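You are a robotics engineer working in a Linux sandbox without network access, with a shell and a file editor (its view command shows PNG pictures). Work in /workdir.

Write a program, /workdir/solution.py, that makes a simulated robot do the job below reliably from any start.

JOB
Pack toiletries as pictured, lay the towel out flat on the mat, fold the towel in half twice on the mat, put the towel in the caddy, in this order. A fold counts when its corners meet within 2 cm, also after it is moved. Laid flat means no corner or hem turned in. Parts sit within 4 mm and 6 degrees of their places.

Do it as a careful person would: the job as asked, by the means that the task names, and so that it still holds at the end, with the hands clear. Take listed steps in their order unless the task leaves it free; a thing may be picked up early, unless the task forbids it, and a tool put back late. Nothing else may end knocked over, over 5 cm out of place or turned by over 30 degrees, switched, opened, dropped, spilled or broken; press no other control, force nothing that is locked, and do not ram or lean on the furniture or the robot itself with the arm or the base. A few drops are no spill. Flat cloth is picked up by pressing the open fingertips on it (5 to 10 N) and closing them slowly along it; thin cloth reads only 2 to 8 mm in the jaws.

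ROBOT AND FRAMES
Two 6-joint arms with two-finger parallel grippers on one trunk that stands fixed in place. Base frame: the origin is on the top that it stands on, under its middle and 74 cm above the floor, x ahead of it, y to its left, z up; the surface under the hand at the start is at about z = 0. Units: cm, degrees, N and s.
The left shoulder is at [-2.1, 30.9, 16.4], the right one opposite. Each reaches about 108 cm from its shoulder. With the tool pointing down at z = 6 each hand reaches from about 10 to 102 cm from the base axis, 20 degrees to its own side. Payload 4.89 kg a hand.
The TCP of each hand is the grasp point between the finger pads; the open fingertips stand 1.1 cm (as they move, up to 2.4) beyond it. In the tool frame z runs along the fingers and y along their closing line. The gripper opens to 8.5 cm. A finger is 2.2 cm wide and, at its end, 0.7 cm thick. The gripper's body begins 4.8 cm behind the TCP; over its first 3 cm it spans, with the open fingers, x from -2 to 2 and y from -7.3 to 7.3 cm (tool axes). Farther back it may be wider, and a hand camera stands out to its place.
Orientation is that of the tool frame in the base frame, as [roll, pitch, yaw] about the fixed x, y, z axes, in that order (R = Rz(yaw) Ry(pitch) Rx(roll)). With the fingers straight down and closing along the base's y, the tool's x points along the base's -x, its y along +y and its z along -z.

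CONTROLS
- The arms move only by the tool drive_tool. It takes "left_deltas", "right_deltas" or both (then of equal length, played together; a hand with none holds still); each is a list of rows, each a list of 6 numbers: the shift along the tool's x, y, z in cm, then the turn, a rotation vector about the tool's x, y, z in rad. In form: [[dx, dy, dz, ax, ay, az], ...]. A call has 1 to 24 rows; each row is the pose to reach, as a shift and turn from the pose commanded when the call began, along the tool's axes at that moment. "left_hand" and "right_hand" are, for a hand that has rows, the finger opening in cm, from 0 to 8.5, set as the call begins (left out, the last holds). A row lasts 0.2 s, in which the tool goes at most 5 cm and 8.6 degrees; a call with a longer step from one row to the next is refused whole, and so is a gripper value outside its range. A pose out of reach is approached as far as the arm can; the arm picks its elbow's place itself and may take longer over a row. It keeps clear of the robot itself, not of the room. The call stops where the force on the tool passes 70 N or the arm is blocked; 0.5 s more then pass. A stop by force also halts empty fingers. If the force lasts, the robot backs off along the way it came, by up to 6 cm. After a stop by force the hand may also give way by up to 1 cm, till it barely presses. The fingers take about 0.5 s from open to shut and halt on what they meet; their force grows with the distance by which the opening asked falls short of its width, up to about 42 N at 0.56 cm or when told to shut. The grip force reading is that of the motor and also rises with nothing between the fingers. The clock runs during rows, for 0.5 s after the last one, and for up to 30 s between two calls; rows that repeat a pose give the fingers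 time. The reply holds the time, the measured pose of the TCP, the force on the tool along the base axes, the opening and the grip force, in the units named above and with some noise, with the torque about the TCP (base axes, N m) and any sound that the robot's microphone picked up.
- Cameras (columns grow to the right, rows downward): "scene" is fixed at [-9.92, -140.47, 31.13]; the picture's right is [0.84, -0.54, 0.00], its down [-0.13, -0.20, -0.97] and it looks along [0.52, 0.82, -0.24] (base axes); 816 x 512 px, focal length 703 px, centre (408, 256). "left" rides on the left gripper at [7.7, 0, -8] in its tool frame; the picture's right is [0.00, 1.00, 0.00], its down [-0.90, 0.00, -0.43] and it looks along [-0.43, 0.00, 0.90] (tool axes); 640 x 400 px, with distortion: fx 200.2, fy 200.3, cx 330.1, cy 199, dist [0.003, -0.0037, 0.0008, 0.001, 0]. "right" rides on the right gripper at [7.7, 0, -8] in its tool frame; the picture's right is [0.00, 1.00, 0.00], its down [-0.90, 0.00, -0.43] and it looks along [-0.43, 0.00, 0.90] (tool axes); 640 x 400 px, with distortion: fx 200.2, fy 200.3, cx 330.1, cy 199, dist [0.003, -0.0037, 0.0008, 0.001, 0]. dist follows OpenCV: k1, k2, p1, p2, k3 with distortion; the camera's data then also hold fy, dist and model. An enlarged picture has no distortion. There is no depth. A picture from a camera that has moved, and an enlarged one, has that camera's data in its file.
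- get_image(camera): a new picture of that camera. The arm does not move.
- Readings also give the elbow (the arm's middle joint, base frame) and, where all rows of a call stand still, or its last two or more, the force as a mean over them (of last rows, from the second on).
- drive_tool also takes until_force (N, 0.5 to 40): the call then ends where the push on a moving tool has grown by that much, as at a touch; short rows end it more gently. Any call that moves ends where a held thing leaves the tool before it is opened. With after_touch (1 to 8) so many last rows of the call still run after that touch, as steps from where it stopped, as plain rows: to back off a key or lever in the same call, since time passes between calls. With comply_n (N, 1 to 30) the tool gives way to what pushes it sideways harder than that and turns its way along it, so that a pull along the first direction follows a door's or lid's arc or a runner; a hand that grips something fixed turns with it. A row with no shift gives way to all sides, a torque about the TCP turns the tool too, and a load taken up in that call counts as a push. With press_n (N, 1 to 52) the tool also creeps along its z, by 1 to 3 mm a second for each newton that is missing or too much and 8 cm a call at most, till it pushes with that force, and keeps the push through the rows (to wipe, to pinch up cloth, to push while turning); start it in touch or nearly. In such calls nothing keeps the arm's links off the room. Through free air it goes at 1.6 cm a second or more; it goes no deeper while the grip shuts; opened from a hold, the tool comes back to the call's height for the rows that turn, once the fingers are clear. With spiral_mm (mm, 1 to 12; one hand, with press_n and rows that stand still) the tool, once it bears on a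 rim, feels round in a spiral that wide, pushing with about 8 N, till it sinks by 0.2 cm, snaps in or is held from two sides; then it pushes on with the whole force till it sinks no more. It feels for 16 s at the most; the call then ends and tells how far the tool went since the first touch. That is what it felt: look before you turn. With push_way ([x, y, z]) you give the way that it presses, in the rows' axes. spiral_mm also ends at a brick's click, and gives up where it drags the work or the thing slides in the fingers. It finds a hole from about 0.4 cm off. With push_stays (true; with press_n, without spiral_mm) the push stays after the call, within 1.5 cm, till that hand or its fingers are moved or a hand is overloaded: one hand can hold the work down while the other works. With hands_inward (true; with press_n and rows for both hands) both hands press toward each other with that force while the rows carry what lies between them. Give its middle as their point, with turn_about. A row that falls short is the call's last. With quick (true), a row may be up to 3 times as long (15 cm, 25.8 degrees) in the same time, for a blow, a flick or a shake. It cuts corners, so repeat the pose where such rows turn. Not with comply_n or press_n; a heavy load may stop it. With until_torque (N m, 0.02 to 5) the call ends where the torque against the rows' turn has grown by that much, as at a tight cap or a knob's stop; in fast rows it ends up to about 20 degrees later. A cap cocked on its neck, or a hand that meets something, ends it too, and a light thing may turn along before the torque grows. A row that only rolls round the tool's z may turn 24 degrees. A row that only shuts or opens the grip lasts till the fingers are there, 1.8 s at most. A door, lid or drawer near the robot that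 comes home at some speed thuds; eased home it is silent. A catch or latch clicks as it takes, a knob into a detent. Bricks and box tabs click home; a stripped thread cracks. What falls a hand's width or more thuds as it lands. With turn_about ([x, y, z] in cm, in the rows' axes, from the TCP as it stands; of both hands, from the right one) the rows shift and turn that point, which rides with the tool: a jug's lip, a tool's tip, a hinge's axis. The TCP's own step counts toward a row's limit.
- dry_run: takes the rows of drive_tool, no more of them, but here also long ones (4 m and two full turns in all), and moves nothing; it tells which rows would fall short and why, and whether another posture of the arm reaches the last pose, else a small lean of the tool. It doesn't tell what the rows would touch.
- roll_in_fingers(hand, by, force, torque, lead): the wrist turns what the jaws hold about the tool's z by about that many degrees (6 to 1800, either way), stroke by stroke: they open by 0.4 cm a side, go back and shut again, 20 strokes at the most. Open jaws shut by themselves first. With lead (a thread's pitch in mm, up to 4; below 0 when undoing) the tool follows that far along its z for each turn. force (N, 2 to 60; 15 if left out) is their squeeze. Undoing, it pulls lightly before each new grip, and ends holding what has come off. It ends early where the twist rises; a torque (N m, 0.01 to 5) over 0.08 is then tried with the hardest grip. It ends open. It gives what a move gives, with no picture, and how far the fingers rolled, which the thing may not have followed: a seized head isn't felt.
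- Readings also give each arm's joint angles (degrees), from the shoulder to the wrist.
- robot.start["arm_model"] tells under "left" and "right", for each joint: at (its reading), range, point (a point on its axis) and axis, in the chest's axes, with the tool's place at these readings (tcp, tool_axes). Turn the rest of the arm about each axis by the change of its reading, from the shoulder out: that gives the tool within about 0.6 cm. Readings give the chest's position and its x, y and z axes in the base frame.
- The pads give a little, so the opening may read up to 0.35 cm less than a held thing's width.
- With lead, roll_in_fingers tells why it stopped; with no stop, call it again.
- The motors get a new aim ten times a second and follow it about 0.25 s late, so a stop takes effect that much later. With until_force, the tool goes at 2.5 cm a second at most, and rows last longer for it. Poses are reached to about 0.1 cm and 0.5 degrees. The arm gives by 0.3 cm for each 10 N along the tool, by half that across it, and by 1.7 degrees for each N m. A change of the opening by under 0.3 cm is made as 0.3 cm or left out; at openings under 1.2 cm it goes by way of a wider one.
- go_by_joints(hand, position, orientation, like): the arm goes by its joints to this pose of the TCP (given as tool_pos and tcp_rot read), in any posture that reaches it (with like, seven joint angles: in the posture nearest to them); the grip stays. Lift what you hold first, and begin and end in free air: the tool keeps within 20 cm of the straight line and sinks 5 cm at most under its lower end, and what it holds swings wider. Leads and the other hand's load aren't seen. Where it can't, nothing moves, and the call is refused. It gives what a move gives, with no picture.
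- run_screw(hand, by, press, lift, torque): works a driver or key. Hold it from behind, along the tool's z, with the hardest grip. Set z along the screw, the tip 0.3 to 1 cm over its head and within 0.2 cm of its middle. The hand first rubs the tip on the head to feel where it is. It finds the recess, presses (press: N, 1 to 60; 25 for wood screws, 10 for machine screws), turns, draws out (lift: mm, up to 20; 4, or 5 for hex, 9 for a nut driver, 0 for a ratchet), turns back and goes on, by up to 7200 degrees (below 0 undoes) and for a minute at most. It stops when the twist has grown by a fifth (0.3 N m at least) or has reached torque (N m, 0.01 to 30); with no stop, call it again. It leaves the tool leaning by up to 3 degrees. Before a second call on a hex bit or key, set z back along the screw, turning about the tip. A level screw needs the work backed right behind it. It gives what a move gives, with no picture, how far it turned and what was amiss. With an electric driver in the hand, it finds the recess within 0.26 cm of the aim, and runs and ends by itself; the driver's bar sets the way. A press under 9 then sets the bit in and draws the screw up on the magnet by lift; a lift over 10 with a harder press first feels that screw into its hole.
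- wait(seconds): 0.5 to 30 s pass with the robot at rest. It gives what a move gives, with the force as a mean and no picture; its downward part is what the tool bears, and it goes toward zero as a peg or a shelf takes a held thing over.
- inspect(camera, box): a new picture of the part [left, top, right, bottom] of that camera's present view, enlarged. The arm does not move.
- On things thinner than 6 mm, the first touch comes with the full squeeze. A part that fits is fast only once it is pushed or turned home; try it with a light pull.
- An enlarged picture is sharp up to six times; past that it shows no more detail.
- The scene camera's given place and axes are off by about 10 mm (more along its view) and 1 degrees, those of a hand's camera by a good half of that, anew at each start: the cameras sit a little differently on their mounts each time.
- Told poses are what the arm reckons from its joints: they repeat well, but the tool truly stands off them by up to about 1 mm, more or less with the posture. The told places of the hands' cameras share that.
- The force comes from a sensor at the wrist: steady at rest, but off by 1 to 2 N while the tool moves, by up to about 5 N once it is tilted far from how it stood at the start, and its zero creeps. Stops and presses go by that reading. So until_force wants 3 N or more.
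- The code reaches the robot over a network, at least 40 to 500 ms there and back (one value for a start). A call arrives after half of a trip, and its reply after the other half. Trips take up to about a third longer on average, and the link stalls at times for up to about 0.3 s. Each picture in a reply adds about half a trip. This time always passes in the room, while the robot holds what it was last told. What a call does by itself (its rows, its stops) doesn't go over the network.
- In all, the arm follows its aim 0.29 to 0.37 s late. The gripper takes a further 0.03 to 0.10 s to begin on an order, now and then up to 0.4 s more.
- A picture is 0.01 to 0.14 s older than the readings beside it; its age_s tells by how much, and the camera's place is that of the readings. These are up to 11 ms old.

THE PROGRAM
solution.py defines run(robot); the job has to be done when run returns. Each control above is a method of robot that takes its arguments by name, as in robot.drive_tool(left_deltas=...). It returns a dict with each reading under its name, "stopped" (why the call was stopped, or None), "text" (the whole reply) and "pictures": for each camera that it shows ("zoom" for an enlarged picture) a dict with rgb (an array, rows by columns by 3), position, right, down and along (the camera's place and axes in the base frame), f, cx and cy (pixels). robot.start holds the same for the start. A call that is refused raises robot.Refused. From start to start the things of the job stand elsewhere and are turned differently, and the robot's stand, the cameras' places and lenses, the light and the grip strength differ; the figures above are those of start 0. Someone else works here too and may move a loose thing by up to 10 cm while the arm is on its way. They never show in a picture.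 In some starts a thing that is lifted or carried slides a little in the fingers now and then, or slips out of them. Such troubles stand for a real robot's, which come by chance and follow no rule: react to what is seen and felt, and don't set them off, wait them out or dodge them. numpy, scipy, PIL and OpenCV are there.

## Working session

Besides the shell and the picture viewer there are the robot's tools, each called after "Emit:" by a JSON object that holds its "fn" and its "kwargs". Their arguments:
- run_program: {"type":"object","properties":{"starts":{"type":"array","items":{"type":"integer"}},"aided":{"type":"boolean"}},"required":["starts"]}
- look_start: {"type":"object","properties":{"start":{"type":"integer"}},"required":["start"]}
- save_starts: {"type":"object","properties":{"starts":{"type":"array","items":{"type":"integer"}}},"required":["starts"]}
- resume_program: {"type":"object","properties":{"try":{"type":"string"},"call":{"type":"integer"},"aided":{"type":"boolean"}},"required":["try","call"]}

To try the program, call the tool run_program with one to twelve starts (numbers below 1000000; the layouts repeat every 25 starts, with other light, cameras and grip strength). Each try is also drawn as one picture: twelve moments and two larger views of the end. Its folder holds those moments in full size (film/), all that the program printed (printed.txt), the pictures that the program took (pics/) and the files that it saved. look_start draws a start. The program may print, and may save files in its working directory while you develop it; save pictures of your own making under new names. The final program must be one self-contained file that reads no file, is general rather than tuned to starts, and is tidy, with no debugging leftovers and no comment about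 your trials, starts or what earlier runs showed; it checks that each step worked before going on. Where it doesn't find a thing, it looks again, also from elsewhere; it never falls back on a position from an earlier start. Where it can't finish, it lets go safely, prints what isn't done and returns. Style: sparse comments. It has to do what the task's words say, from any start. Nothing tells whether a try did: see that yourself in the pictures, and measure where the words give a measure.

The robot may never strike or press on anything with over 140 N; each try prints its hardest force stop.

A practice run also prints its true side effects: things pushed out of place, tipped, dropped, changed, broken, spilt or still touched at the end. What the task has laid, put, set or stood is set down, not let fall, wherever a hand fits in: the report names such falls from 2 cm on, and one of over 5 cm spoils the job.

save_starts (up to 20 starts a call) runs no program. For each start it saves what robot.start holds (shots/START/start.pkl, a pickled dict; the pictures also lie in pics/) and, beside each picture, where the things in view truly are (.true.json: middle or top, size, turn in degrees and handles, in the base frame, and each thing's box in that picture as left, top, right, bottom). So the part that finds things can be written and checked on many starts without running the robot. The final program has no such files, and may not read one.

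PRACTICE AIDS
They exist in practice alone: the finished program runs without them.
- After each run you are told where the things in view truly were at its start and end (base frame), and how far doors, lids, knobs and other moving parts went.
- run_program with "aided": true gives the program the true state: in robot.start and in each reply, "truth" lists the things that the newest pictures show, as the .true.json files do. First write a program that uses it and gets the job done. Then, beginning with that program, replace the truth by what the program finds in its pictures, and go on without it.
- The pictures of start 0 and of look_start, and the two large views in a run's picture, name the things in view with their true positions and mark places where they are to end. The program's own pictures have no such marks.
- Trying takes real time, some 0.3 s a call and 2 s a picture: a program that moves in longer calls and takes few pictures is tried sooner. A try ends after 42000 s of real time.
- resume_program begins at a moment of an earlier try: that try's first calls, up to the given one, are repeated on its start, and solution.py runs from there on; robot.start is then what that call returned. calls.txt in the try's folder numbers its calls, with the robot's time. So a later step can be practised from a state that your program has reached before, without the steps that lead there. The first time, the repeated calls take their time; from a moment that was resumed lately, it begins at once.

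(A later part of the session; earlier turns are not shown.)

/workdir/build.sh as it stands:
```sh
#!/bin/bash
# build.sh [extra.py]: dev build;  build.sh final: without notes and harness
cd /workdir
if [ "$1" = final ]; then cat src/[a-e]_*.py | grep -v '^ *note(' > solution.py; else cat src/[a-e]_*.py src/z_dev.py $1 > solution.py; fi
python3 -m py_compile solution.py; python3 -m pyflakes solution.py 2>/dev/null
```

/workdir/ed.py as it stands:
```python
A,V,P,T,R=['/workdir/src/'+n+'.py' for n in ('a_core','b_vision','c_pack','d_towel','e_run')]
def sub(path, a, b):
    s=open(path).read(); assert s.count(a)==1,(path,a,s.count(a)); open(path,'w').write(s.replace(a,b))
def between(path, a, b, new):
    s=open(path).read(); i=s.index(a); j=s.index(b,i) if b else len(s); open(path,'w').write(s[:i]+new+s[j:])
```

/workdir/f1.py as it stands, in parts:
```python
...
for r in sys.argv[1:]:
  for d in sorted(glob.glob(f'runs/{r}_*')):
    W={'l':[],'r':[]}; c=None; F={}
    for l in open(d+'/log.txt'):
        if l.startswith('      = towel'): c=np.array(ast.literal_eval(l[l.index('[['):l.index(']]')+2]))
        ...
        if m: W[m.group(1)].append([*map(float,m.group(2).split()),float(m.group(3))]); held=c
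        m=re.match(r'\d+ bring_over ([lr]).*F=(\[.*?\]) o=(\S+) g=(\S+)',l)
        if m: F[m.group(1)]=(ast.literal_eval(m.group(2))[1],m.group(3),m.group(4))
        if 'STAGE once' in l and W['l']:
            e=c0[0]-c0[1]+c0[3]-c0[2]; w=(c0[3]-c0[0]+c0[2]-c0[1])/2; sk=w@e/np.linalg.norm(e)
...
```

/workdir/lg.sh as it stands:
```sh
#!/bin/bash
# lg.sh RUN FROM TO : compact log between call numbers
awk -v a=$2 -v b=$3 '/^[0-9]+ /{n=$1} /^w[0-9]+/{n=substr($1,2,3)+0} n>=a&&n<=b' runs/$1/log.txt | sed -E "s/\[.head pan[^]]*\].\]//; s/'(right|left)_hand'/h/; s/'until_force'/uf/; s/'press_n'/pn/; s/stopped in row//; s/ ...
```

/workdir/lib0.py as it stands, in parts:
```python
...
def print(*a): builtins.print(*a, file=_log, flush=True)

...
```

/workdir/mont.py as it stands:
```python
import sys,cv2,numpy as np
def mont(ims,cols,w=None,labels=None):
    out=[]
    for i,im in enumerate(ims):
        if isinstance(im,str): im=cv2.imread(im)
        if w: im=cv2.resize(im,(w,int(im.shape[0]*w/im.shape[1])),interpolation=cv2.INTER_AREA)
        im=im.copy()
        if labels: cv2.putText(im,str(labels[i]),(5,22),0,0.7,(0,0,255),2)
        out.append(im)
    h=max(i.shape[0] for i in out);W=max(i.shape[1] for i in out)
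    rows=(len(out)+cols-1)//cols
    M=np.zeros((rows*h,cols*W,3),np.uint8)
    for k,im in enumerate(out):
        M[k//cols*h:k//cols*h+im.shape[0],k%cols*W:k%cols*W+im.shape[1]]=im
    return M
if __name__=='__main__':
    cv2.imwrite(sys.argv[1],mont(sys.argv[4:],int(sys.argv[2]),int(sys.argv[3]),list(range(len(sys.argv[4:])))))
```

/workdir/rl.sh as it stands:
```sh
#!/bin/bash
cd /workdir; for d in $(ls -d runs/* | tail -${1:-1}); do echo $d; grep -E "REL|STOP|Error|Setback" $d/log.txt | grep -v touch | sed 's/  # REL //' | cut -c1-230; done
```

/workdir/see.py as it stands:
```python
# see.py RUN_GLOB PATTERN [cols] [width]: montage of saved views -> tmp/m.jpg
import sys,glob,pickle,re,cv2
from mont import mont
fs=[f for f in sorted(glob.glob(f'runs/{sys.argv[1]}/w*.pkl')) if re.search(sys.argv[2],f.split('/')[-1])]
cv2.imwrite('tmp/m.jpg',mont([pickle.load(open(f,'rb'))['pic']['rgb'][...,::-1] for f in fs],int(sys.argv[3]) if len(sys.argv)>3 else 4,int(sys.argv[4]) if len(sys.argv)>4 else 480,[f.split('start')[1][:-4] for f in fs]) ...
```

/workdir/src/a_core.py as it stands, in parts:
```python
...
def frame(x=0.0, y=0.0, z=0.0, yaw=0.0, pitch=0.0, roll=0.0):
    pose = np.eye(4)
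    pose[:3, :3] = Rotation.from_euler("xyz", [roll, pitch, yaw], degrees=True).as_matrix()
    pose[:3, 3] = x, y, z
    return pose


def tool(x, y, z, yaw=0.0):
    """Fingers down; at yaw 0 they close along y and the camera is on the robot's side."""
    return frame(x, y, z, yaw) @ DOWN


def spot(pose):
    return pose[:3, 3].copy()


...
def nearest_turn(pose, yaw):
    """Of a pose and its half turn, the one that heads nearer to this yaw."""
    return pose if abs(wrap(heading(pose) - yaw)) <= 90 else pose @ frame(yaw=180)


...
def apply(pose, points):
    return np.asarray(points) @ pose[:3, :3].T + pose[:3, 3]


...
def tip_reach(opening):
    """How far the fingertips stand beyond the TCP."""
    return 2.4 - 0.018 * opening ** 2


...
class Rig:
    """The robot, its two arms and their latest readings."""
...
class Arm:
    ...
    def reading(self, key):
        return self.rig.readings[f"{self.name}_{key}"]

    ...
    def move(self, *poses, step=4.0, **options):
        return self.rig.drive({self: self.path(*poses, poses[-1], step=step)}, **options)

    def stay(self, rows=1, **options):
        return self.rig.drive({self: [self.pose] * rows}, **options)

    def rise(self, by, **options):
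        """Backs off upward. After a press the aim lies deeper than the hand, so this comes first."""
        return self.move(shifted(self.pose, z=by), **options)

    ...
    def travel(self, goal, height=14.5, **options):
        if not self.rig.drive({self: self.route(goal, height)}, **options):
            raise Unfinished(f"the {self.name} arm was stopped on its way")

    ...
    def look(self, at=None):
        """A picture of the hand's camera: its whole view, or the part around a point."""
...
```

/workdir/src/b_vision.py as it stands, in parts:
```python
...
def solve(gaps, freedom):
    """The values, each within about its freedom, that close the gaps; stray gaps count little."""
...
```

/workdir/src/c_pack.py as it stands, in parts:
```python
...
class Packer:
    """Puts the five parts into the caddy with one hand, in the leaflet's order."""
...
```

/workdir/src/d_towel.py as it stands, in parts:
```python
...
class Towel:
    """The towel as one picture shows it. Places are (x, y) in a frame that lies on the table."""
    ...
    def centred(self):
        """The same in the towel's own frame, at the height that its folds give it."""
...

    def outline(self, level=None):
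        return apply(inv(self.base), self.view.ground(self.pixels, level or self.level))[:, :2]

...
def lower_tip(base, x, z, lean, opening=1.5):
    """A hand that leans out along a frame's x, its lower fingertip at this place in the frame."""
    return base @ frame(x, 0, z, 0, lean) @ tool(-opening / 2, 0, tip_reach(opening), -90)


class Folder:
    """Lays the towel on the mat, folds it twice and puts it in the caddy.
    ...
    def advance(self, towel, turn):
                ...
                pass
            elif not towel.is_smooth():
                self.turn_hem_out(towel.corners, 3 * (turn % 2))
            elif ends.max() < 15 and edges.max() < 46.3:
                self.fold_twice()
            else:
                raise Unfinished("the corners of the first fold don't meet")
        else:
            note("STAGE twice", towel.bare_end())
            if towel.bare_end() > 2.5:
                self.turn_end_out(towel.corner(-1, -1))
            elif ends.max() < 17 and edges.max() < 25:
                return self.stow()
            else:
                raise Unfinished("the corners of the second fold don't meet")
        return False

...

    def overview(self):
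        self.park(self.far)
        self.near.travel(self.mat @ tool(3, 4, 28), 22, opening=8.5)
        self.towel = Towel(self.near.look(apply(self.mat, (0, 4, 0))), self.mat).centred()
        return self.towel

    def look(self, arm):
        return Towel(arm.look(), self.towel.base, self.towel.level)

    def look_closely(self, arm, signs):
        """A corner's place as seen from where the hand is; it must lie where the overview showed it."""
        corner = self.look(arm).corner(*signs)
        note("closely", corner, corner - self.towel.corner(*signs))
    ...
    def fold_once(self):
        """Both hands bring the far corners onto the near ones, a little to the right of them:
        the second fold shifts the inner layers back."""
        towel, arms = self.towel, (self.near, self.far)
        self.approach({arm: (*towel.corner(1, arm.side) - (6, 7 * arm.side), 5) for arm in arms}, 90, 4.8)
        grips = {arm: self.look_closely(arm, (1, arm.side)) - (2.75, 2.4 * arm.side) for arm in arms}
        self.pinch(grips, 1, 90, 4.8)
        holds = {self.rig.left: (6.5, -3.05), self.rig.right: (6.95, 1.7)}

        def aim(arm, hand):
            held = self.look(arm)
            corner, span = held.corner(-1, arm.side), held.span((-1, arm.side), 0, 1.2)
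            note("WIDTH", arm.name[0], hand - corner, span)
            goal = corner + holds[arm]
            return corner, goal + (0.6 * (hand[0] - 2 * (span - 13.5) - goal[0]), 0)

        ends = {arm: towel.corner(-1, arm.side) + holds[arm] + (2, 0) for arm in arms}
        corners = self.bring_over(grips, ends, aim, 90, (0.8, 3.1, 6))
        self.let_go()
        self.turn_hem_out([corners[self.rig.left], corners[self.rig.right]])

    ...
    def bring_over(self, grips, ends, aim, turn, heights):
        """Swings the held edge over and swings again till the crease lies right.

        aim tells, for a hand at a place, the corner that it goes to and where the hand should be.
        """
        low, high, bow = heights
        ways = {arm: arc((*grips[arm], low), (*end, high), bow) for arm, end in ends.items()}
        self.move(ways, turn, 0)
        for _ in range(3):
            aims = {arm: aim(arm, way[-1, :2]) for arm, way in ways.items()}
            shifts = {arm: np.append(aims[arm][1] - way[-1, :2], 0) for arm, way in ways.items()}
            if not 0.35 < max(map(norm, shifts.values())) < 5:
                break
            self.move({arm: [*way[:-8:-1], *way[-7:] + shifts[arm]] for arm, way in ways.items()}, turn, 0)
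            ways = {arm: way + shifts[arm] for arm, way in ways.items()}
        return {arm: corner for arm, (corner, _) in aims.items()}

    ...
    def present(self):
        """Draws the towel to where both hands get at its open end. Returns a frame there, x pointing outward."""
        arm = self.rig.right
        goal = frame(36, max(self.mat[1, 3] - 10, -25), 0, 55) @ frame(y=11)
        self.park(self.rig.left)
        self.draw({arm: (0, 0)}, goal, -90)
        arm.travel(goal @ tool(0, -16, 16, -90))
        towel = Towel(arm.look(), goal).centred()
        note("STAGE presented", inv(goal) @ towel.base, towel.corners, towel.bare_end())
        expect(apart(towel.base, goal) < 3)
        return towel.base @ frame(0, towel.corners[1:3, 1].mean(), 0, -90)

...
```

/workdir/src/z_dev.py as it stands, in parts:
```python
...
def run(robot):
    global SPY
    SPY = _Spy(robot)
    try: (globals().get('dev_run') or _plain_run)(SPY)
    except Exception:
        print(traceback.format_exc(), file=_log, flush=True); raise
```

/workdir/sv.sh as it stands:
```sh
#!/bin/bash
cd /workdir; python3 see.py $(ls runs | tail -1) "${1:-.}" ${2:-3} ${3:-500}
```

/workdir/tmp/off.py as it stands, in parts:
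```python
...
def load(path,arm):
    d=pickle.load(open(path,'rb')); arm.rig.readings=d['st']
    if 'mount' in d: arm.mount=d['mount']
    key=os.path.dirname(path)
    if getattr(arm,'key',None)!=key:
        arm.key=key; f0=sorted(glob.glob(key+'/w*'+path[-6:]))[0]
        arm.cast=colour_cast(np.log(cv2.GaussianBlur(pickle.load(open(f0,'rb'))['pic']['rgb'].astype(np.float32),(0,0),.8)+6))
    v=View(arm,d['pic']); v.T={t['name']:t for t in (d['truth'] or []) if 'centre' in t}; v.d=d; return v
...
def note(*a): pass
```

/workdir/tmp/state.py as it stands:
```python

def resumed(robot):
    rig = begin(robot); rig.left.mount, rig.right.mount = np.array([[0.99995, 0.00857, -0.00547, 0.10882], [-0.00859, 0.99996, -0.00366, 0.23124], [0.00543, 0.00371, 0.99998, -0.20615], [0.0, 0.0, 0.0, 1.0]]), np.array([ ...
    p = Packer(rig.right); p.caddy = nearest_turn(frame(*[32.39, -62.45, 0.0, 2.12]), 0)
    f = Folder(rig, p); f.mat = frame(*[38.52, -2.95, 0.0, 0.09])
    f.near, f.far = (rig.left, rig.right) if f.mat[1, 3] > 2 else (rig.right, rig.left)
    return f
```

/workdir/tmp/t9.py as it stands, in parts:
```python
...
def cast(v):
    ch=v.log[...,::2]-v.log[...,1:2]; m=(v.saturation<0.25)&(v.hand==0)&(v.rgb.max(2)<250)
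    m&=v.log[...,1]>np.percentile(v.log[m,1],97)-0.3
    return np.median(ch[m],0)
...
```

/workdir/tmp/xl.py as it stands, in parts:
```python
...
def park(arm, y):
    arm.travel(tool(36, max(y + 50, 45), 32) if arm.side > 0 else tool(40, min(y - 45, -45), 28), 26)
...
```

```bash
cd /workdir && cat > f2.py <<'E'
# f2.py RUN.. : fold-2 feedback against outcome
import sys,glob,re,ast,numpy as np
np.set_printoptions(precision=2,suppress=True,linewidth=200); D=[]
for r in sys.argv[1:]:
  for d in sorted(glob.glob(f'runs/{r}_*')):
    W=[]; c=None
    for l in open(d+'/log.txt'):
        if l.startswith('      = towel'): c=np.array(ast.literal_eval(l[l.index('[['):l.index(']]')+2])); top=float(l[l.index(']]')+2:].split()[0])
        if 'STAGE once' in l: c0=c; t0=top
        m=re.search(r'WIDTH \[(.*)\] (\S+)',l)
        if m: W.append([*map(float,m.group(1).split()),float(m.group(2))]); held=c
        m=re.match(r'\d+ bring_over ([lr]).*F=(\[.*?\]) o=(\S+) g=(\S+)',l)
        if m and float(m.group(3))<2: o=float(m.group(3)); h=m.group(1)
        if 'STAGE twice' in l and W:
            p=(c0[3]-c0[0])[:2]; e=(c[3]-c[0])[:2]; row=np.r_[p,o,W[-1],(c[0]-c[1])[:2],e[0]-p[0],-p[1]-e[1],top]; D.append(row)
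            print(d[5:8],d.split('start')[1].rjust(3),h,len(W),row,'held',(held[3]-held[0]).round(1),'drag',(c[1]-c0[1])[:2].round(1),t0); break
D=np.array(D); X=D[:,:6]; m=X.mean(0); print(m,X.std(0))
for k,n in enumerate(('c0x','c0y','dx','gain')):
    A=X-m; y=D[:,6+k]; w=np.linalg.solve(A.T@A+0.03*np.eye(6),A.T@(y-y.mean())); print(n,y.mean().round(2),y.std().round(2),w,(A@w-y).std().round(2))
E
python3 f2.py 046 052 060 | tr -s ' '
```

```text
046 0 r 1 [-0.2 -1.4 0.81 6.53 9.07 23.07 -1.1 0.4 0.9 2.5 3.5 ] held [ 0. -0.3 1.9] drag [-0.1 1.9] 1.9
046 10 r 2 [-0.5 -1.3 0.59 6.59 9.67 22.82 -2.1 1. 1.2 2.5 3.7 ] held [1.2 0.5 1.2] drag [-0.1 1.7] 2.1
046 11 l 2 [-0.4 -1.2 0.88 6.57 8.96 23.41 -0.7 0.3 0.6 2.3 3.1 ] held [-0.1 0.4 2.7] drag [0. 1.7] 2.1
046 13 r 2 [-0.4 -1.8 0.83 6.53 9.42 23. -0.3 0.2 0.8 2.7 3.5 ] held [-0.1 -0.3 2. ] drag [-0.1 2. ] 1.8
046 2 r 2 [-0.1 -1.4 0.8 6.55 9.5 23.02 -0.2 0.6 0.8 2.4 3.3 ] held [ 0.5 -0.1 2.4] drag [-0.1 2.1] 1.9
046 3 l 1 [-0.3 -1.6 0.88 6.68 8.98 23.23 -0.6 0.2 1. 2.7 3.6 ] held [-0.1 -0.3 1.8] drag [-0.1 1.9] 1.9
046 4 l 2 [-0.5 -1.6 0.96 6.52 9.03 23.51 -0.6 -0.2 0.8 2.4 3.3 ] held [-0.5 -0.1 1.9] drag [0.1 1.8] 2.1
046 5 l 1 [-0.2 -0.9 0.77 6.33 9.41 23.23 -1.3 -0.3 1.1 1.9 3.7 ] held [ 0. -0.6 2.2] drag [0.3 1.7] 2.1
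046 7 l 1 [-0.2 -1.3 0.76 6.45 9.19 23.33 -1.2 0.7 0.7 2.4 3.5 ] held [-0.1 0. 1.9] drag [0.1 1.8] 1.9
046 9 r 2 [-0.2 -1.7 0.84 6.59 9.63 22.8 -0.2 0.2 0.7 2.6 3.5 ] held [-0.3 -0.4 1.8] drag [-0.1 1.9] 1.8
052 12 l 1 [-0.6 -1.3 0.83 6.77 9.14 23.29 0.1 0.2 0.9 2.4 3.4 ] held [-0.2 0.3 2.6] drag [0. 1.9] 2.1
052 14 r 2 [-0.2 -1.1 0.72 6.74 9.43 22.96 -1.2 1.1 0.8 3. 3.8 ] held [0.4 0.7 1.1] drag [-0.1 2.2] 2.0
052 16 l 1 [-0.7 -2. 1.09 6.81 9.25 23.46 0. -0.5 0.7 2.4 3.4 ] held [-1.1 -0.2 2.3] drag [0. 1.8] 2.1
052 2 r 2 [-0.6 -1.3 0.92 6.8 9.3 23.19 0. 0.5 0.7 2.2 3.4 ] held [-0.6 0. 2.1] drag [0. 2.] 2.1
052 20 r 1 [-0.5 -1. 0.84 6.69 9.47 23.01 -0.4 1.1 0.4 2. 3.6 ] held [-0.5 0.8 2.6] drag [0. 1.5] 2.1
052 22 l 1 [-0.3 -1.2 0.76 6.84 8.95 23.39 -0.5 -0.1 0.8 2.5 3.7 ] held [0.5 0.8 1.7] drag [-0.1 2. ] 1.9
052 3 l 1 [-0.5 -1.5 0.85 6.8 9.2 23.21 -0.6 0. 0.6 2.4 3.4 ] held [-0.5 -0.1 1.9] drag [0. 1.9] 2.1
052 8 r 3 [-0.5 -2. 0.77 6.8 9.51 22.79 -0.5 0.8 0.5 3.2 3.2 ] held [-1.3 -0.3 1.8] drag [0.5 0.6] 2.3
052 9 r 2 [-0.2 -1.6 0.76 6.84 9.51 22.86 -0.9 0.5 0.9 2.6 3.5 ] held [-0.1 -0.3 2. ] drag [-0.2 1.8] 1.9
060 103 l 2 [-0.1 -0.9 0.76 7.35 9.18 22.69 0.5 -0.2 0.9 2.8 3.9 ] held [0.2 1.1 1.2] drag [-0.2 2.2] 2.1
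060 104 l 1 [-0.4 -1.6 0.85 7.24 8.97 23.07 0.2 -0.1 0.9 2.6 3.4 ] held [-0.2 0. 2. ] drag [0.1 1.9] 2.1
060 114 r 1 [-0.3 -1. 0.72 7.29 9.17 23.15 0.2 0.4 0.8 2.3 3.5 ] held [0.3 0.6 2.2] drag [0. 1.9] 2.0
060 119 l 2 [-0.1 -1.1 0.76 7.29 9.04 22.95 -0.6 -0.1 0.7 2.3 3.8 ] held [-0.7 -0.7 1.9] drag [0.2 1.8] 2.0
060 120 r 1 [-0.3 -1.2 0.81 7.28 9.19 22.88 0.1 0.5 0.5 2.3 3.4 ] held [0.2 0.7 2.4] drag [0.1 1.8] 2.1
060 124 r 2 [ 0. -1.1 0.9 7.27 9.28 22.79 -0.6 0.5 1. 2.9 4. ] held [ 0.2 -0.4 2. ] drag [-0.2 2.4] 2.0
[-0.33 -1.36 0.82 6.81 9.26 23.08] [0.18 0.31 0.09 0.3 0.21 0.23]
c0x -0.5 0.57 [-0.32 -0.08 2.23 1.17 0.01 0.03] 0.39
c0y 0.31 0.43 [-0.55 0.3 -0.95 -0.37 0.36 -0.73] 0.32
dx 0.79 0.18 [ 0.26 -0.01 -0.44 -0.08 -0.03 0.06] 0.17
gain 2.49 0.28 [ 0.3 -0.59 -0.46 0.06 -0.35 -0.61] 0.19
```

```bash
cd /workdir && cat tmp/xl.py | head -20; python3 - <<'E'
from ed import *
sub(T,"(6.5, -3.05), self.rig.right: (6.95, 1.7)}","(6.3, -3.25), self.rig.right: (7.05, 1.3)}")
sub(T,"goal @ tool(0, -16, 16, -90)","goal @ tool(0, -4, 20, -90)")
between(T,"            if not 0.35 < max(map(norm","        return {arm: corner for",'''            error = max(map(norm, shifts.values()))
            if error > 5:
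                break
            back = 7 if error > 0.35 else 1
            self.move({arm: [*way[:-back - 1:-1], *way[-back:] + shifts[arm]] for arm, way in ways.items()}, turn, 0)
            ways = {arm: way + shifts[arm] for arm, way in ways.items()}
            if back == 1:
                break
''')
between(T,"    def overview(self):","    def look(self, arm):",'''    def overview(self):
        self.park(self.far)
        middle = self.mat @ frame(0, 4)
        for _ in range(3):
            self.near.travel(tool(np.clip(middle[0, 3] + 3, 33, 45), middle[1, 3], 28), 22, opening=8.5)
            self.towel = Towel(self.near.look(spot(middle)), self.mat).centred()
            if not self.towel.is_cut_off():
                break
            middle = self.towel.base
        return self.towel

''')
sub(T,'''    def outline(self, level=None):''','''    def is_cut_off(self):
        return self.area.sum() > self.area[1:-1, 1:-1].sum()

    def outline(self, level=None):''')
E
cat > mkstate.py <<'E'
# mkstate.py RUN_startN:CALL .. -> tmp/state.py with resumed(robot) giving a ready Folder
import sys,glob,pickle,re,numpy as np
exec(open('/workdir/tmp/off.py').read()); S={}
for a in sys.argv[1:]:
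    t,n=a.split(':'); d='runs/'+t; rig=Rig(Fake); log=open(d+'/log.txt').read()
    for arm in (rig.left,rig.right):
        for f in sorted(glob.glob(f'{d}/w*_{arm.name[0]}.pkl'))[-1:]: load(f,arm)
    num=lambda pat:[float(x) for x in (re.findall(pat,log) or ['0'])[-1].split()]
    time=float([t for k,t in re.findall(r'\n(\d+) \S+ . t=(\S+)',log) if int(k)<=int(n)][-1])
    S[time]=[[(a.mount.round(5).tolist(),None if a.cast is None else a.cast.tolist()) for a in (rig.left,rig.right)],num(r"# calibrated [^ ]+ .(.*?)]"),num(r"# left calibrated [^ ]+ .(.*?)]")]
open('tmp/state.py','w').write(f'''
def resumed(robot):
    S = {S}
    arms, caddy, mat = S[min(S, key=lambda t: abs(t - robot.start['time_s']))]
    rig = Rig(robot)
    for arm, (m, c) in zip((rig.left, rig.right), arms): arm.mount, arm.cast = np.array(m), c and np.float32(c)
    p = Packer(rig.right); p.caddy = nearest_turn(frame(*caddy), 0)
    f = Folder(rig, p); f.mat = frame(*mat)
    f.near, f.far = (rig.left, rig.right) if f.mat[1, 3] > 2 else (rig.right, rig.left)
    f.find_mat = lambda: None
    return f
def TW(): return np.array(SPY.all['towel']['own_corners'])
''')
E
cat > tmp/go.py <<'E'
def dev_run(robot):
    f = resumed(robot); note('time', robot.start['time_s'], f.mat)
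    try: f.run()
    except Unfinished as e: note('UNFINISHED', e)
E
python3 mkstate.py 060_start120:186 060_start104:167 060_start119:172 && ./build.sh "tmp/state.py tmp/go.py"
```

```text
def TW(): return np.array(SPY.all['towel']['own_corners'])
def TRUE(name):
    return SPY.all.get(name) or [t for t in SPY.truth if t['name'] == name][0]
def begin(robot):
    for t in robot.start.get('truth') or []:
        if 'centre' in t: SPY.all[t['name']] = t
    return Rig(robot)
def SCENE(at, size=22):
    global _SP
    if '_SP' not in globals(): _SP = SPY.get_image(camera='scene')['pictures']['scene']
    p = _SP
    d = np.array(at) - p['position']; z = d @ p['along']
    u, v = p['cx'] + p['f'] * (d @ p['right']) / z, p['cy'] + p['f'] * (d @ p['down']) / z
    H, W = p['rgb'].shape[:2]; w = min(W / 2, size * p['f'] / z); h = w * H / W
    u = np.clip(u, w, W - w); v = np.clip(v, h, H - h)
    r = SPY.inspect(camera='scene', box=[int(u - w), int(v - h), int(u + w), int(v + h)])
    pickle.dump(dict(pic=r['pictures']['zoom']), open(f'w{SPY.n:03d}_scene.pkl', 'wb'))
def go(rig, goals, step=4.0, **k):
    P = {a: a.path(*(g if isinstance(g, list) else [g]), step=step) for a, g in goals.items()}
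    return rig.drive({a: p + p[-1:] for a, p in P.items()}, **k)
```

Emit:
{"fn": "resume_program", "kwargs": {"try": "060_start120", "call": 186, "aided": true}}

```text
start 120: the program ran to its end; ended at 463 s after 35 calls; force stops 0; side effects: none; picture: runs/061_start120/film.png
truly, at the start (base frame, cm): caddy middle [26.9, -92.2, 1.6], turned -95.0 degrees; soap dish middle [31.5, -68.5, 1.3], turned -90.0 degrees; pink soap middle [40.0, -68.5, 1.6], turned -85.0 degrees; travel shampoo middle [46.0, -76.6, 5.1], turned 0.0 degrees; soap dish lid middle [48.3, -68.5, 1.5], turned -90.0 degrees; shampoo cap middle [35.0, -76.6, 1.3], turned 90.0 degrees; towel middle [32.4, -21.6, 0.4], its own corners [[18.9, 1.6, 0.6], [17.9, -42.5, 0.4], [45.4, -44.2, 0.4], [46.3, -0.2, 0.3]], 100% lying open; mat top [38.5, -33.0, 0.2], turned -90.0 degrees; caddy top [22.2, -91.8, 0.4], turned -95.0 degrees; mosquito trap middle [47.0, 4.5, 6.8], turned -90.0 degrees; emergency lantern middle [47.3, 16.4, 7.5], turned -90.0 degrees; green lead middle [32.0, 13.8, 0.2]; white toiletry tray middle [40.0, -71.0, 0.6], turned -90.0 degrees; yellow lead middle [22.5, 10.3, 0.2]; wifi router middle [48.1, 27.8, 7.3], turned -90.0 degrees
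truly, at the end (base frame, cm): caddy middle [26.8, -92.3, 1.6], turned -95.0 degrees; soap dish middle [39.8, -89.6, 1.3], turned -96.0 degrees; pink soap middle [39.7, -89.5, 2.0], turned -96.0 degrees; travel shampoo middle [38.9, -99.2, 5.1], turned -95.0 degrees; soap dish lid middle [39.8, -89.6, 2.6], turned -96.0 degrees; shampoo cap middle [38.9, -99.2, 9.5], turned 85.0 degrees; towel middle [23.0, -91.2, 1.6], its own corners [[31.4, -98.3, 2.4], [33.0, -98.3, 0.7], [33.8, -98.6, 1.9], [32.5, -97.9, 1.9]], 27% lying open; mat top [38.5, -33.0, 0.2], turned -90.0 degrees; caddy top [22.2, -91.9, 0.4], turned -95.0 degrees; white toiletry tray middle [40.0, -71.0, 0.6], turned -90.0 degrees; charging chart middle [63.9, 39.0, 18.7], turned -90.0 degrees; battery pack middle [47.1, 61.2, 6.9], turned -90.0 degrees; wifi router middle [48.1, 27.8, 7.3], turned -90.0 degrees; green small plug middle [34.2, 28.5, 0.5], turned 0.0 degrees; green wide plug middle [29.8, 28.7, 0.5], turned 0.0 degrees; yellow small plug middle [24.7, 24.2, 0.6], turned 0.0 degrees
```

```bash
cd /workdir && python3 s2.py 061; ./lg.sh 061_start120 9 40 150; ./sv.sh "present|lay_in|stow" 3 520
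```

```text
120: @2 twice (0.1 0.5)(-0.4 -0.5)(0.3 -0.6) =1.1 t3.4 s1.07 @34 END (-0.0 1.6)(-0.3 -0.8)(0.4 0.5) =2.4 t3.6 c1(6.2 -6.0)
9 lift r t=402.5 p=[27.01,-18.7,7.95] r=[-179.8,0.3,145.2] F=[-0.1,0.2,0.0] o=7.51 g=0.0 
10 present r t=404.4 p=[30.32,-21.0,20.03] r=[144.8] F=[-0.6,0.8,0.3] o=7.51 g=0.2 
w011_present_r
 # STAGE presented [ 0. -0.28 0. -1.72] [[ -6.93 10.98] [ -6.32 -10.05] [ 6.32 -10.8 ] [ 6.93 9.87]] 1.31
12 scoop r t=409.4 p=[38.65,-27.35,5.25] r=[-117.8,0.1,53.6] F=[-3.6,0.2,-0.4] o=5.51 g=0.1 {h: 5.5} 
13 scoop l t=414.9 p=[30.82,-21.47,7.58] r=[-179.9,24.9,143.2] F=[-0.3,-0.4,1.8] o=8.03 g=0.1 {h: 8.0} 
14 scoop l t=416.0 p=[30.74,-21.45,4.57] r=[179.9,25.2,143.2] F=[0.0,0.3,1.2] o=8.03 g=0.1 
15 scoop l t=417.8 p=[30.77,-21.47,3.2] r=[-180.0,25.2,143.2] F=[0.4,0.1,4.2] o=8.03 g=1.0 {uf: 3.5} STOP row 6 (left hand): touch 
 = towel [[30.3,-29.4,2.5],[31.0,-29.9,0.4],[31.1,-30.5,1.0],[31.6,-30.0,1.6]] 3.3 0.28
16 scoop l t=419.7 p=[30.67,-21.53,3.72] r=[-180.0,25.1,143.2] F=[0.6,-0.7,9.5] o=4.48 g=3.2 {pn: 6,h: 4.4} 
 = towel [[31.5,-28.2,2.2],[32.2,-28.7,0.5],[32.3,-29.3,1.1],[32.9,-28.8,1.6]] 5.4 0.24
17 scoop r t=420.8 p=[36.66,-25.88,4.3] r=[-117.9,0.0,53.1] F=[-2.7,-0.3,0.5] o=5.51 g=0.0 
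18 scoop r t=423.3 p=[33.49,-23.48,4.29] r=[-118.0,0.1,53.6] F=[-2.2,-0.6,-0.5] o=5.51 g=0.0 
 = towel [[31.4,-28.1,2.6],[32.7,-27.7,0.4],[32.5,-29.3,1.5],[32.9,-28.6,2.3]] 5.5 0.23
19 scoop l t=424.8 p=[30.68,-21.43,3.34] r=[179.8,24.9,143.2] F=[-0.4,0.8,3.1] o=7.99 g=0.4 {pn: 5,h: 8.0} 
 = towel [[30.6,-29.0,2.8],[31.9,-27.8,0.4],[31.7,-29.8,1.5],[32.0,-29.4,2.1]] 4.7 0.26
20 scoop l t=426.1 p=[28.57,-19.89,8.82] r=[179.7,25.0,143.2] F=[0.1,-0.2,1.4] o=7.99 g=0.1 
 = towel [[30.7,-29.0,2.4],[31.9,-27.8,0.4],[31.7,-29.7,1.0],[32.0,-29.4,1.6]] 4.8 0.26
21 park l t=431.6 p=[35.97,44.99,31.77] r=[179.9] F=[0.1,-0.7,-0.3] o=7.99 g=0.1 
22 scoop r t=432.9 p=[32.87,-23.1,4.54] r=[-130.0,-0.3,53.2] F=[-2.2,-0.2,-0.1] o=5.51 g=0.1 {h: 5.5} 
 = towel [[30.7,-29.0,2.7],[31.9,-27.9,0.4],[31.7,-29.7,1.4],[32.0,-29.4,2.1]] 5.1 0.26
23 scoop r t=434.0 p=[33.38,-23.5,4.05] r=[-130.1,0.2,53.2] F=[-2.9,0.1,-0.3] o=4.0 g=0.1 {h: 4.0} 
 = towel [[30.8,-29.1,2.6],[31.9,-27.9,0.4],[31.8,-29.7,1.2],[32.0,-29.5,1.8]] 5.2 0.26
24 scoop r t=435.1 p=[34.04,-23.89,3.61] r=[-130.1,0.2,53.2] F=[-3.5,0.4,-0.3] o=2.33 g=2.6 {h: 2.5} 
 = towel [[30.7,-29.4,2.8],[32.0,-28.1,0.4],[31.8,-30.0,1.2],[32.0,-29.8,2.2]] 4.6 0.27
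25 scoop r t=436.7 p=[34.18,-24.07,3.35] r=[-130.0,-0.2,53.2] F=[-3.6,0.5,1.1] o=1.07 g=30.3 {h: 0.0} 
 = towel [[30.7,-29.5,3.2],[32.1,-28.1,0.4],[31.8,-30.2,1.5],[31.9,-30.0,2.8]] 4.5 0.26
 # STAGE scooped 1.07
26 scoop r t=440.6 p=[22.86,-15.57,28.5] r=[-159.6,0.1,53.3] F=[-1.5,0.6,-0.9] o=1.07 g=30.9 
 = towel [[18.2,-20.4,29.3],[22.4,-20.4,25.9],[20.5,-22.0,28.3],[19.4,-21.2,29.6]] 29.7 0.07
27 lay_in r t=446.1 p=[19.71,-79.29,28.52] r=[-160.6,0.5,79.9] F=[-1.3,0.2,-0.5] o=1.07 g=30.3 
 = towel [[17.3,-85.5,29.4],[21.4,-83.9,25.9],[20.4,-86.0,28.5],[18.7,-85.6,29.9]] 29.9 0.08
28 lay_in r t=447.8 p=[19.2,-90.51,28.57] r=[-160.3,0.2,84.6] F=[-1.5,0.6,-0.4] o=1.07 g=31.0 
 = towel [[17.3,-96.9,29.4],[21.3,-94.9,26.0],[20.4,-97.1,28.6],[18.7,-96.8,29.9]] 29.9 0.08
w029_lay_in_r
 # STAGE hang 0.26 [ 26.63 -92.34 0. -5.37]
30 lay_in r t=453.5 p=[26.89,-91.24,11.94] r=[-144.3,0.1,84.6] F=[-2.4,-0.2,-1.2] o=1.07 g=31.1 
 = towel [[25.5,-97.8,12.7],[28.3,-95.5,9.1],[28.6,-97.5,10.8],[26.8,-97.7,12.9]] 13.3 0.21
 = caddy leaflet [64.6,-82.0,13.3] -90.0 0
31 lay_in r t=455.8 p=[30.69,-91.54,5.35] r=[-138.1,-0.1,84.7] F=[-2.6,-0.3,0.0] o=1.07 g=30.4 
 = towel [[30.4,-98.1,5.5],[32.2,-95.2,2.3],[32.9,-97.0,3.2],[31.4,-97.8,5.4]] 6.8 0.24
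32 lay_in r t=456.9 p=[29.28,-91.63,6.14] r=[-138.1,-0.1,84.7] F=[-2.1,-0.6,-1.4] o=4.48 g=0.1 {h: 4.5} 
 = towel [[31.1,-97.4,3.7],[32.3,-94.9,0.9],[33.6,-96.3,2.5],[32.2,-96.7,3.1]] 6.4 0.25
33 lay_in r t=460.0 p=[34.87,-92.12,8.99] r=[-138.1,-0.1,84.7] F=[-2.5,-0.6,-1.2] o=4.48 g=0.1 
 = towel [[31.4,-98.3,2.4],[33.0,-98.3,0.7],[33.8,-98.6,1.9],[32.5,-97.9,1.9]] 3.6 0.27
34 stow r t=462.7 p=[24.62,-93.14,16.53] r=[-179.5,0.5,84.8] F=[-0.4,0.9,0.2] o=8.47 g=0.0 {h: 8.5} 
w035_stow_r
 # STAGE stowed
3
```

View /workdir/tmp/m.jpg

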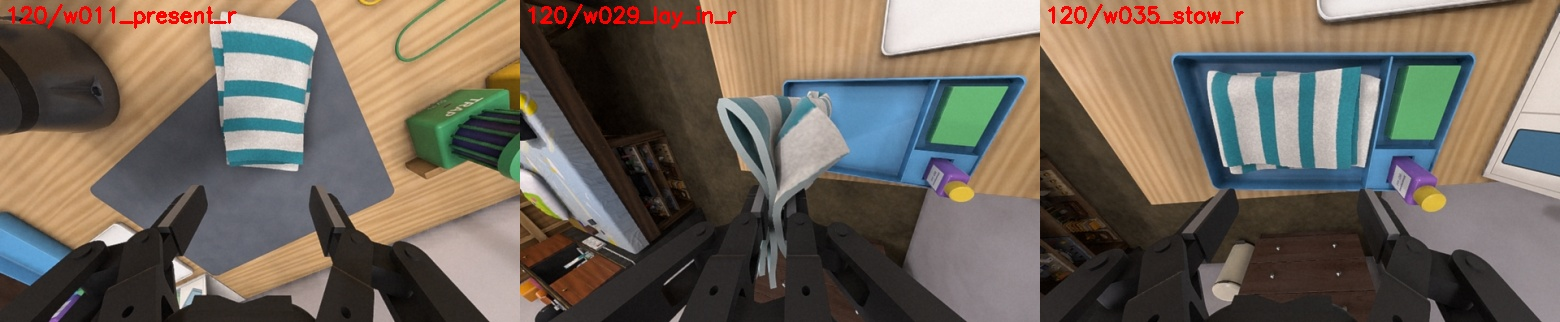

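```bash
cd /workdir
cat > tmp/y0.py <<'E'
def SCENE(at, size=22):
    global _SP
    if '_SP' not in globals(): _SP = SPY.get_image(camera='scene')['pictures']['scene']
    p = _SP
    d = np.array(at) - p['position']; z = d @ p['along']
    u, v = p['cx'] + p['f'] * (d @ p['right']) / z, p['cy'] + p['f'] * (d @ p['down']) / z
    H, W = p['rgb'].shape[:2]; w = min(W / 2, size * p['f'] / z); h = w * H / W
    u = np.clip(u, w, W - w); v = np.clip(v, h, H - h)
    r = SPY.inspect(camera='scene', box=[int(u - w), int(v - h), int(u + w), int(v + h)])
    pickle.dump(dict(pic=r['pictures']['zoom']), open(f'w{SPY.n:03d}_scene.pkl', 'wb'))
def JAW(arm):
    r = SPY.inspect(camera=arm.name, box=[170, 110, 490, 310]); p = dict(r['pictures']['zoom'])
    pickle.dump(dict(pic=p), open(f'w{SPY.n:03d}_jaw.pkl', 'wb'))
def offs(F):
    c = apply(inv(F @ frame(yaw=90)), TW()); return (c - c[1])[[0, 2, 3], :2]
fm = lambda a: ''.join('(%.1f %.1f)' % tuple(v) for v in a)
def REL(tag, F):
    c = TW(); print('  # REL', tag, fm(offs(F)), '=%.1f' % max(norm((a - b)[:2]) for a in c for b in c), 'c1', apply(inv(F), c[1]).round(1), 'top', SPY.all['towel']['top_z'], file=_log, flush=True)
def xscoop(f, end, inset=5, shut=4, depth=3, pick=50, z=0.9, pics=False, enter=62):
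    arm, helper = f.rig.right, f.rig.left; REL('before', end)
    arm.travel(lower_tip(end, 3.5, 2, enter, 5.5), 10, opening=5.5)
    stops = [end @ frame(-inset, 0, h, 0, -25) @ tool(0, 0, tip_reach(8)) for h in (6.5, 3.5, 0.3)]
    helper.travel(stops[0], 20, opening=8); helper.move(stops[1]); helper.move(stops[2], step=0.4, until_force=3.5)
    helper.stay(2, opening=shut, press_n=6)
    arm.move(lower_tip(end, 1, z, enter, 5.5)); pics and JAW(arm)
    arm.move(lower_tip(end, -depth, z, enter, 5.5), step=0.5); pics and JAW(arm)
    helper.stay(2, opening=8, press_n=5); helper.move(helper.pose @ frame(z=-6)); f.park(helper)
    for o in (5.5, 4, 2.5, 0): arm.move(lower_tip(end, -depth, 1.2, pick, max(o, 1.5)), opening=o)
    REL(f'shut {arm.opening}', end); pics and JAW(arm)
    arm.move(lower_tip(end, -6, 10, 35), lower_tip(end, -16, 26, 20), step=2)
E
cat > tmp/y1.py <<'E'
PATHS = dict(
 A=[(-12.5, 24, 20), (-12.5, 19, 20), (-3.5, 13, 30), (1.4, 7, 40), (2.9, 3.1, 42)],
 B=[(-14.5, 24, 20), (-14.5, 19.5, 20), (-4, 15.5, 30), (3, 10, 40), (6, 6, 42), (2.9, 3.1, 42)],
 C=[(-14.5, 24, 20), (-14.5, 19.5, 20), (-5, 15, 30), (1, 9.5, 40), (3.2, 5, 42), (2.9, 3.1, 42)])
def dev_run(robot):
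    f = resumed(robot); arm = f.rig.right; f.overview()
    xscoop(f, f.present(), pics=True)
    C = f.packer.caddy @ frame(y=1); B = lambda *p: lower_tip(C, *p)
    arm.travel(B(-8, 26, 20)); pick = 50
    for k, name in enumerate('BCABCA'):
        way = PATHS[name]
        for p in way:
            arm.move(B(*p), step=1.2)
            if k == 0: SCENE(apply(C, (-4, 0, 8)), 19)
        arm.move(B(*way[-1], 4.5), opening=4.5); arm.stay(2)
        REL(f'p{pick} {name}', C); o = offs(C)
        pick = 22 if o[2, 1] - o[1, 1] > -0.2 else 42
        if k == 5: break
        for op in (4.5, 2.5, 0): arm.move(B(2.9, 3.1, pick, max(op, 1.5)), opening=op)
        note('REL grip', arm.opening)
        arm.move(B(0, 12, 30), B(-10, 25, 20), step=2)
    arm.move(B(8.5, 6, 42, 4.5), step=0.6); REL('end', C)
E
cat > xb.sh <<'E'
#!/bin/bash
cd /workdir; ./build.sh "tmp/state.py tmp/y0.py tmp/y1.py"
E
./xb.sh
```

```text
(no output)
```

Emit:
{"fn": "resume_program", "kwargs": {"try": "060_start120", "call": 186, "aided": true}}

```text
start 120: the program ran to its end; ended at 573 s after 105 calls; force stops 0; side effects: none; picture: runs/062_start120/film.png
truly, at the start (base frame, cm): caddy middle [26.9, -92.2, 1.6], turned -95.0 degrees; soap dish middle [31.5, -68.5, 1.3], turned -90.0 degrees; pink soap middle [40.0, -68.5, 1.6], turned -85.0 degrees; travel shampoo middle [46.0, -76.6, 5.1], turned 0.0 degrees; soap dish lid middle [48.3, -68.5, 1.5], turned -90.0 degrees; shampoo cap middle [35.0, -76.6, 1.3], turned 90.0 degrees; towel middle [32.4, -21.6, 0.4], its own corners [[18.9, 1.6, 0.6], [17.9, -42.5, 0.4], [45.4, -44.2, 0.4], [46.3, -0.2, 0.3]], 100% lying open; mat top [38.5, -33.0, 0.2], turned -90.0 degrees; caddy top [22.2, -91.8,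 0.4], turned -95.0 degrees; mosquito trap middle [47.0, 4.5, 6.8], turned -90.0 degrees; emergency lantern middle [47.3, 16.4, 7.5], turned -90.0 degrees; green lead middle [32.0, 13.8, 0.2]; white toiletry tray middle [40.0, -71.0, 0.6], turned -90.0 degrees; yellow lead middle [22.5, 10.3, 0.2]; wifi router middle [48.1, 27.8, 7.3], turned -90.0 degrees
truly, at the end (base frame, cm): caddy middle [26.8, -92.3, 1.6], turned -95.0 degrees; travel shampoo middle [38.9, -99.2, 5.1], turned -95.0 degrees; soap dish lid middle [39.8, -89.6, 2.6], turned -96.0 degrees; towel middle [23.8, -90.1, 2.4], its own corners [[35.5, -98.5, 3.4], [21.7, -96.9, 0.7], [34.3, -93.7, 0.7], [32.9, -98.1, 0.7]], 27% lying open; mat top [38.5, -33.0, 0.2], turned -90.0 degrees; caddy top [22.2, -91.9, 0.4], turned -95.0 degrees; white toiletry tray middle [40.0, -71.0, 0.6], turned -90.0 degrees; caddy leaflet middle [64.6, -82.0, 13.3], turned -90.0 degrees; charging chart middle [63.9, 39.0, 18.7], turned -90.0 degrees; battery pack middle [47.1, 61.2, 6.9], turned -90.0 degrees; wifi router middle [48.1, 27.8, 7.3], turned -90.0 degrees; green small plug middle [34.2, 28.5, 0.5], turned 0.0 degrees; green wide plug middle [29.8, 28.7, 0.5], turned 0.0 degrees; yellow small plug middle [24.7, 24.2, 0.6], turned 0.0 degrees; emergency lantern middle [47.3, 16.4, 7.5], turned -90.0 degrees; yellow wide plug middle [20.3, 24.2, 0.5], turned 0.0 degrees
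```

```bash
cd /workdir && ./rl.sh; ./sv.sh "jaw|scene" 3 520
```

```text
runs/062_start120
before (0.2 0.6)(-0.4 -0.5)(0.3 -0.6) =1.3 c1 [-0.8 -6.7  0.4] top 3.3
shut 0.85 (-2.2 -0.2)(-2.2 -1.0)(-1.8 -0.9) =2.5 c1 [-1.6 -4.1  0.7] top 4.1
p50 B (2.1 -9.7)(2.4 -10.8)(2.4 -10.1) =11.1 c1 [-3.7 -7.8  0.7] top 7.0
grip 0.78
p22 C (1.6 -11.7)(2.9 -13.2)(1.8 -11.7) =13.5 c1 [-5.6 -7.6  0.7] top 6.7
grip 0.78
p22 A (-0.4 -12.4)(2.7 -13.7)(-0.1 -12.0) =14.0 c1 [-6.2 -5.3  0.7] top 6.7
grip 0.78
p22 B (1.2 -12.0)(1.0 -10.8)(1.3 -10.6) =12.1 c1 [-4.2 -7.1  0.7] top 8.3
grip 0.78
p22 C (1.7 -12.9)(3.0 -11.9)(1.5 -11.3) =13.0 c1 [-4.3 -6.6  1.1] top 8.0
grip 0.78
p22 A (1.8 -13.3)(4.3 -11.9)(1.6 -11.5) =13.4 c1 [-4.5 -6.3  1. ] top 8.2
end (-0.3 -13.9)(4.4 -12.2)(-0.1 -11.3) =13.9 c1 [-4.7 -6.2  0.7] top 4.6
9
```

View /workdir/tmp/m.jpg

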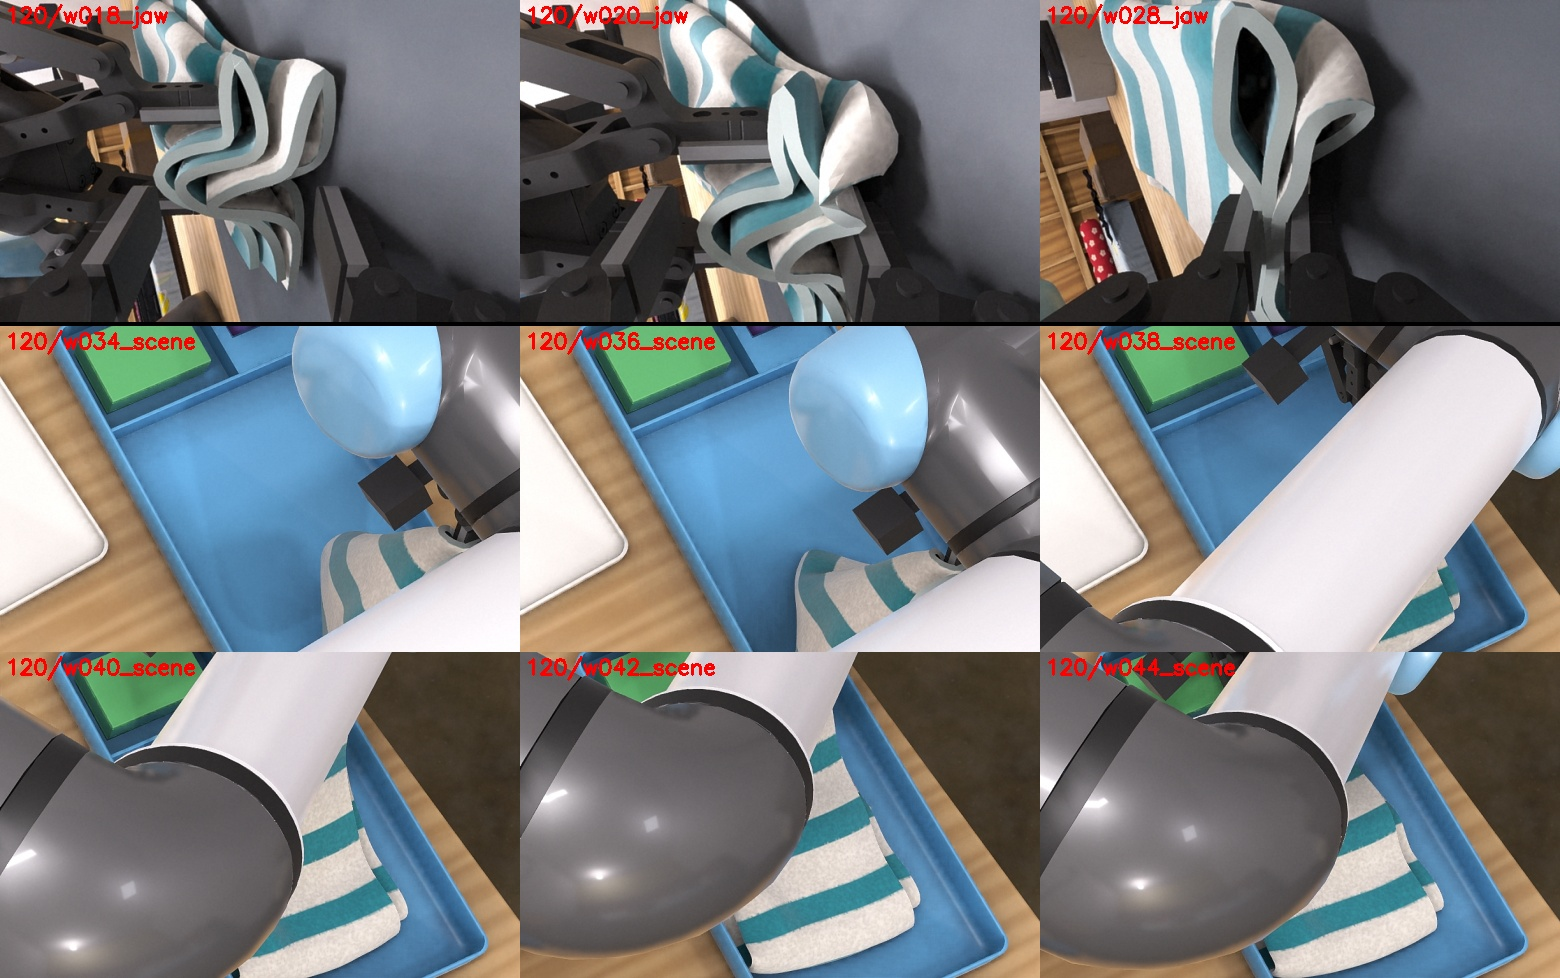

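```bash
cd /workdir && cp tmp/y1.py tmp/y1_land.py && cat > tmp/y1.py <<'E'
def dev_run(robot):
    f = resumed(robot); arm, helper = f.rig.right, f.rig.left; f.overview()
    end = f.present(); REL('before', end)
    arm.travel(lower_tip(end, 1.5, 1, 62, 6.5), 10, opening=6.5)
    for k, (inset, shut, lift) in enumerate(((5, 5.5, 0), (7.5, 5, 0), (7.5, 4, 0), (6, 3.2, 1.5), (6, 2.4, 2.5), (6, 0, 3.5))):
        P = lambda h, o=8: end @ frame(-inset, 0, h, 0, -25) @ tool(0, 0, tip_reach(o))
        if k == 0: helper.travel(P(6.5), 20, opening=8)
        helper.move(P(5), P(3.5)); helper.move(P(0.3), step=0.4, until_force=3.5)
        helper.stay(2, opening=shut, press_n=6); low = helper.pose
        if lift: helper.rise(lift, step=1)
        JAW(arm); REL(f'arch {inset} {shut} {lift} o{helper.opening} g{helper.reading("grip_force")}', end)
        if lift: helper.move(low, step=0.5)
        helper.stay(2, opening=8, press_n=5); helper.rise(3); REL('back', end)
E
./xb.sh
```

```text
(no output)
```

Emit:
{"fn": "resume_program", "kwargs": {"try": "060_start120", "call": 186, "aided": true}}

```text
start 120: the program ran to its end; ended at 475 s after 55 calls; force stops 0; side effects: none; picture: runs/063_start120/film.png
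truly, at the start (base frame, cm): caddy middle [26.9, -92.2, 1.6], turned -95.0 degrees; soap dish middle [31.5, -68.5, 1.3], turned -90.0 degrees; pink soap middle [40.0, -68.5, 1.6], turned -85.0 degrees; travel shampoo middle [46.0, -76.6, 5.1], turned 0.0 degrees; soap dish lid middle [48.3, -68.5, 1.5], turned -90.0 degrees; shampoo cap middle [35.0, -76.6, 1.3], turned 90.0 degrees; towel middle [32.4, -21.6, 0.4], its own corners [[18.9, 1.6, 0.6], [17.9, -42.5, 0.4], [45.4, -44.2, 0.4], [46.3, -0.2, 0.3]], 100% lying open; mat top [38.5, -33.0, 0.2], turned -90.0 degrees; caddy top [22.2, -91.8, 0.4], turned -95.0 degrees; mosquito trap middle [47.0, 4.5, 6.8], turned -90.0 degrees; emergency lantern middle [47.3, 16.4, 7.5], turned -90.0 degrees; green lead middle [32.0, 13.8, 0.2]; white toiletry tray middle [40.0, -71.0, 0.6], turned -90.0 degrees; yellow lead middle [22.5, 10.3, 0.2]; wifi router middle [48.1, 27.8, 7.3], turned -90.0 degrees
truly, at the end (base frame, cm): caddy middle [26.8, -92.3, 1.6], turned -95.0 degrees; travel shampoo middle [38.9, -99.2, 5.1], turned -95.0 degrees; soap dish lid middle [39.8, -89.6, 2.6], turned -96.0 degrees; shampoo cap middle [38.9, -99.2, 9.5], turned 85.0 degrees; towel middle [26.7, -18.6, 1.4], its own corners [[30.0, -29.3, 2.5], [31.8, -27.3, 0.4], [31.7, -30.1, 1.1], [31.6, -29.8, 1.9]], 26% lying open; mat top [38.5, -33.0, 0.2], turned -90.0 degrees; caddy top [22.2, -91.9, 0.4], turned -95.0 degrees; mosquito trap middle [47.0, 4.5, 6.8], turned -90.0 degrees; yellow lead middle [22.5, 10.3, 0.2]; green lead middle [32.0, 13.8, 0.2]; emergency lantern middle [47.3, 16.4, 7.5], turned -90.0 degrees
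```

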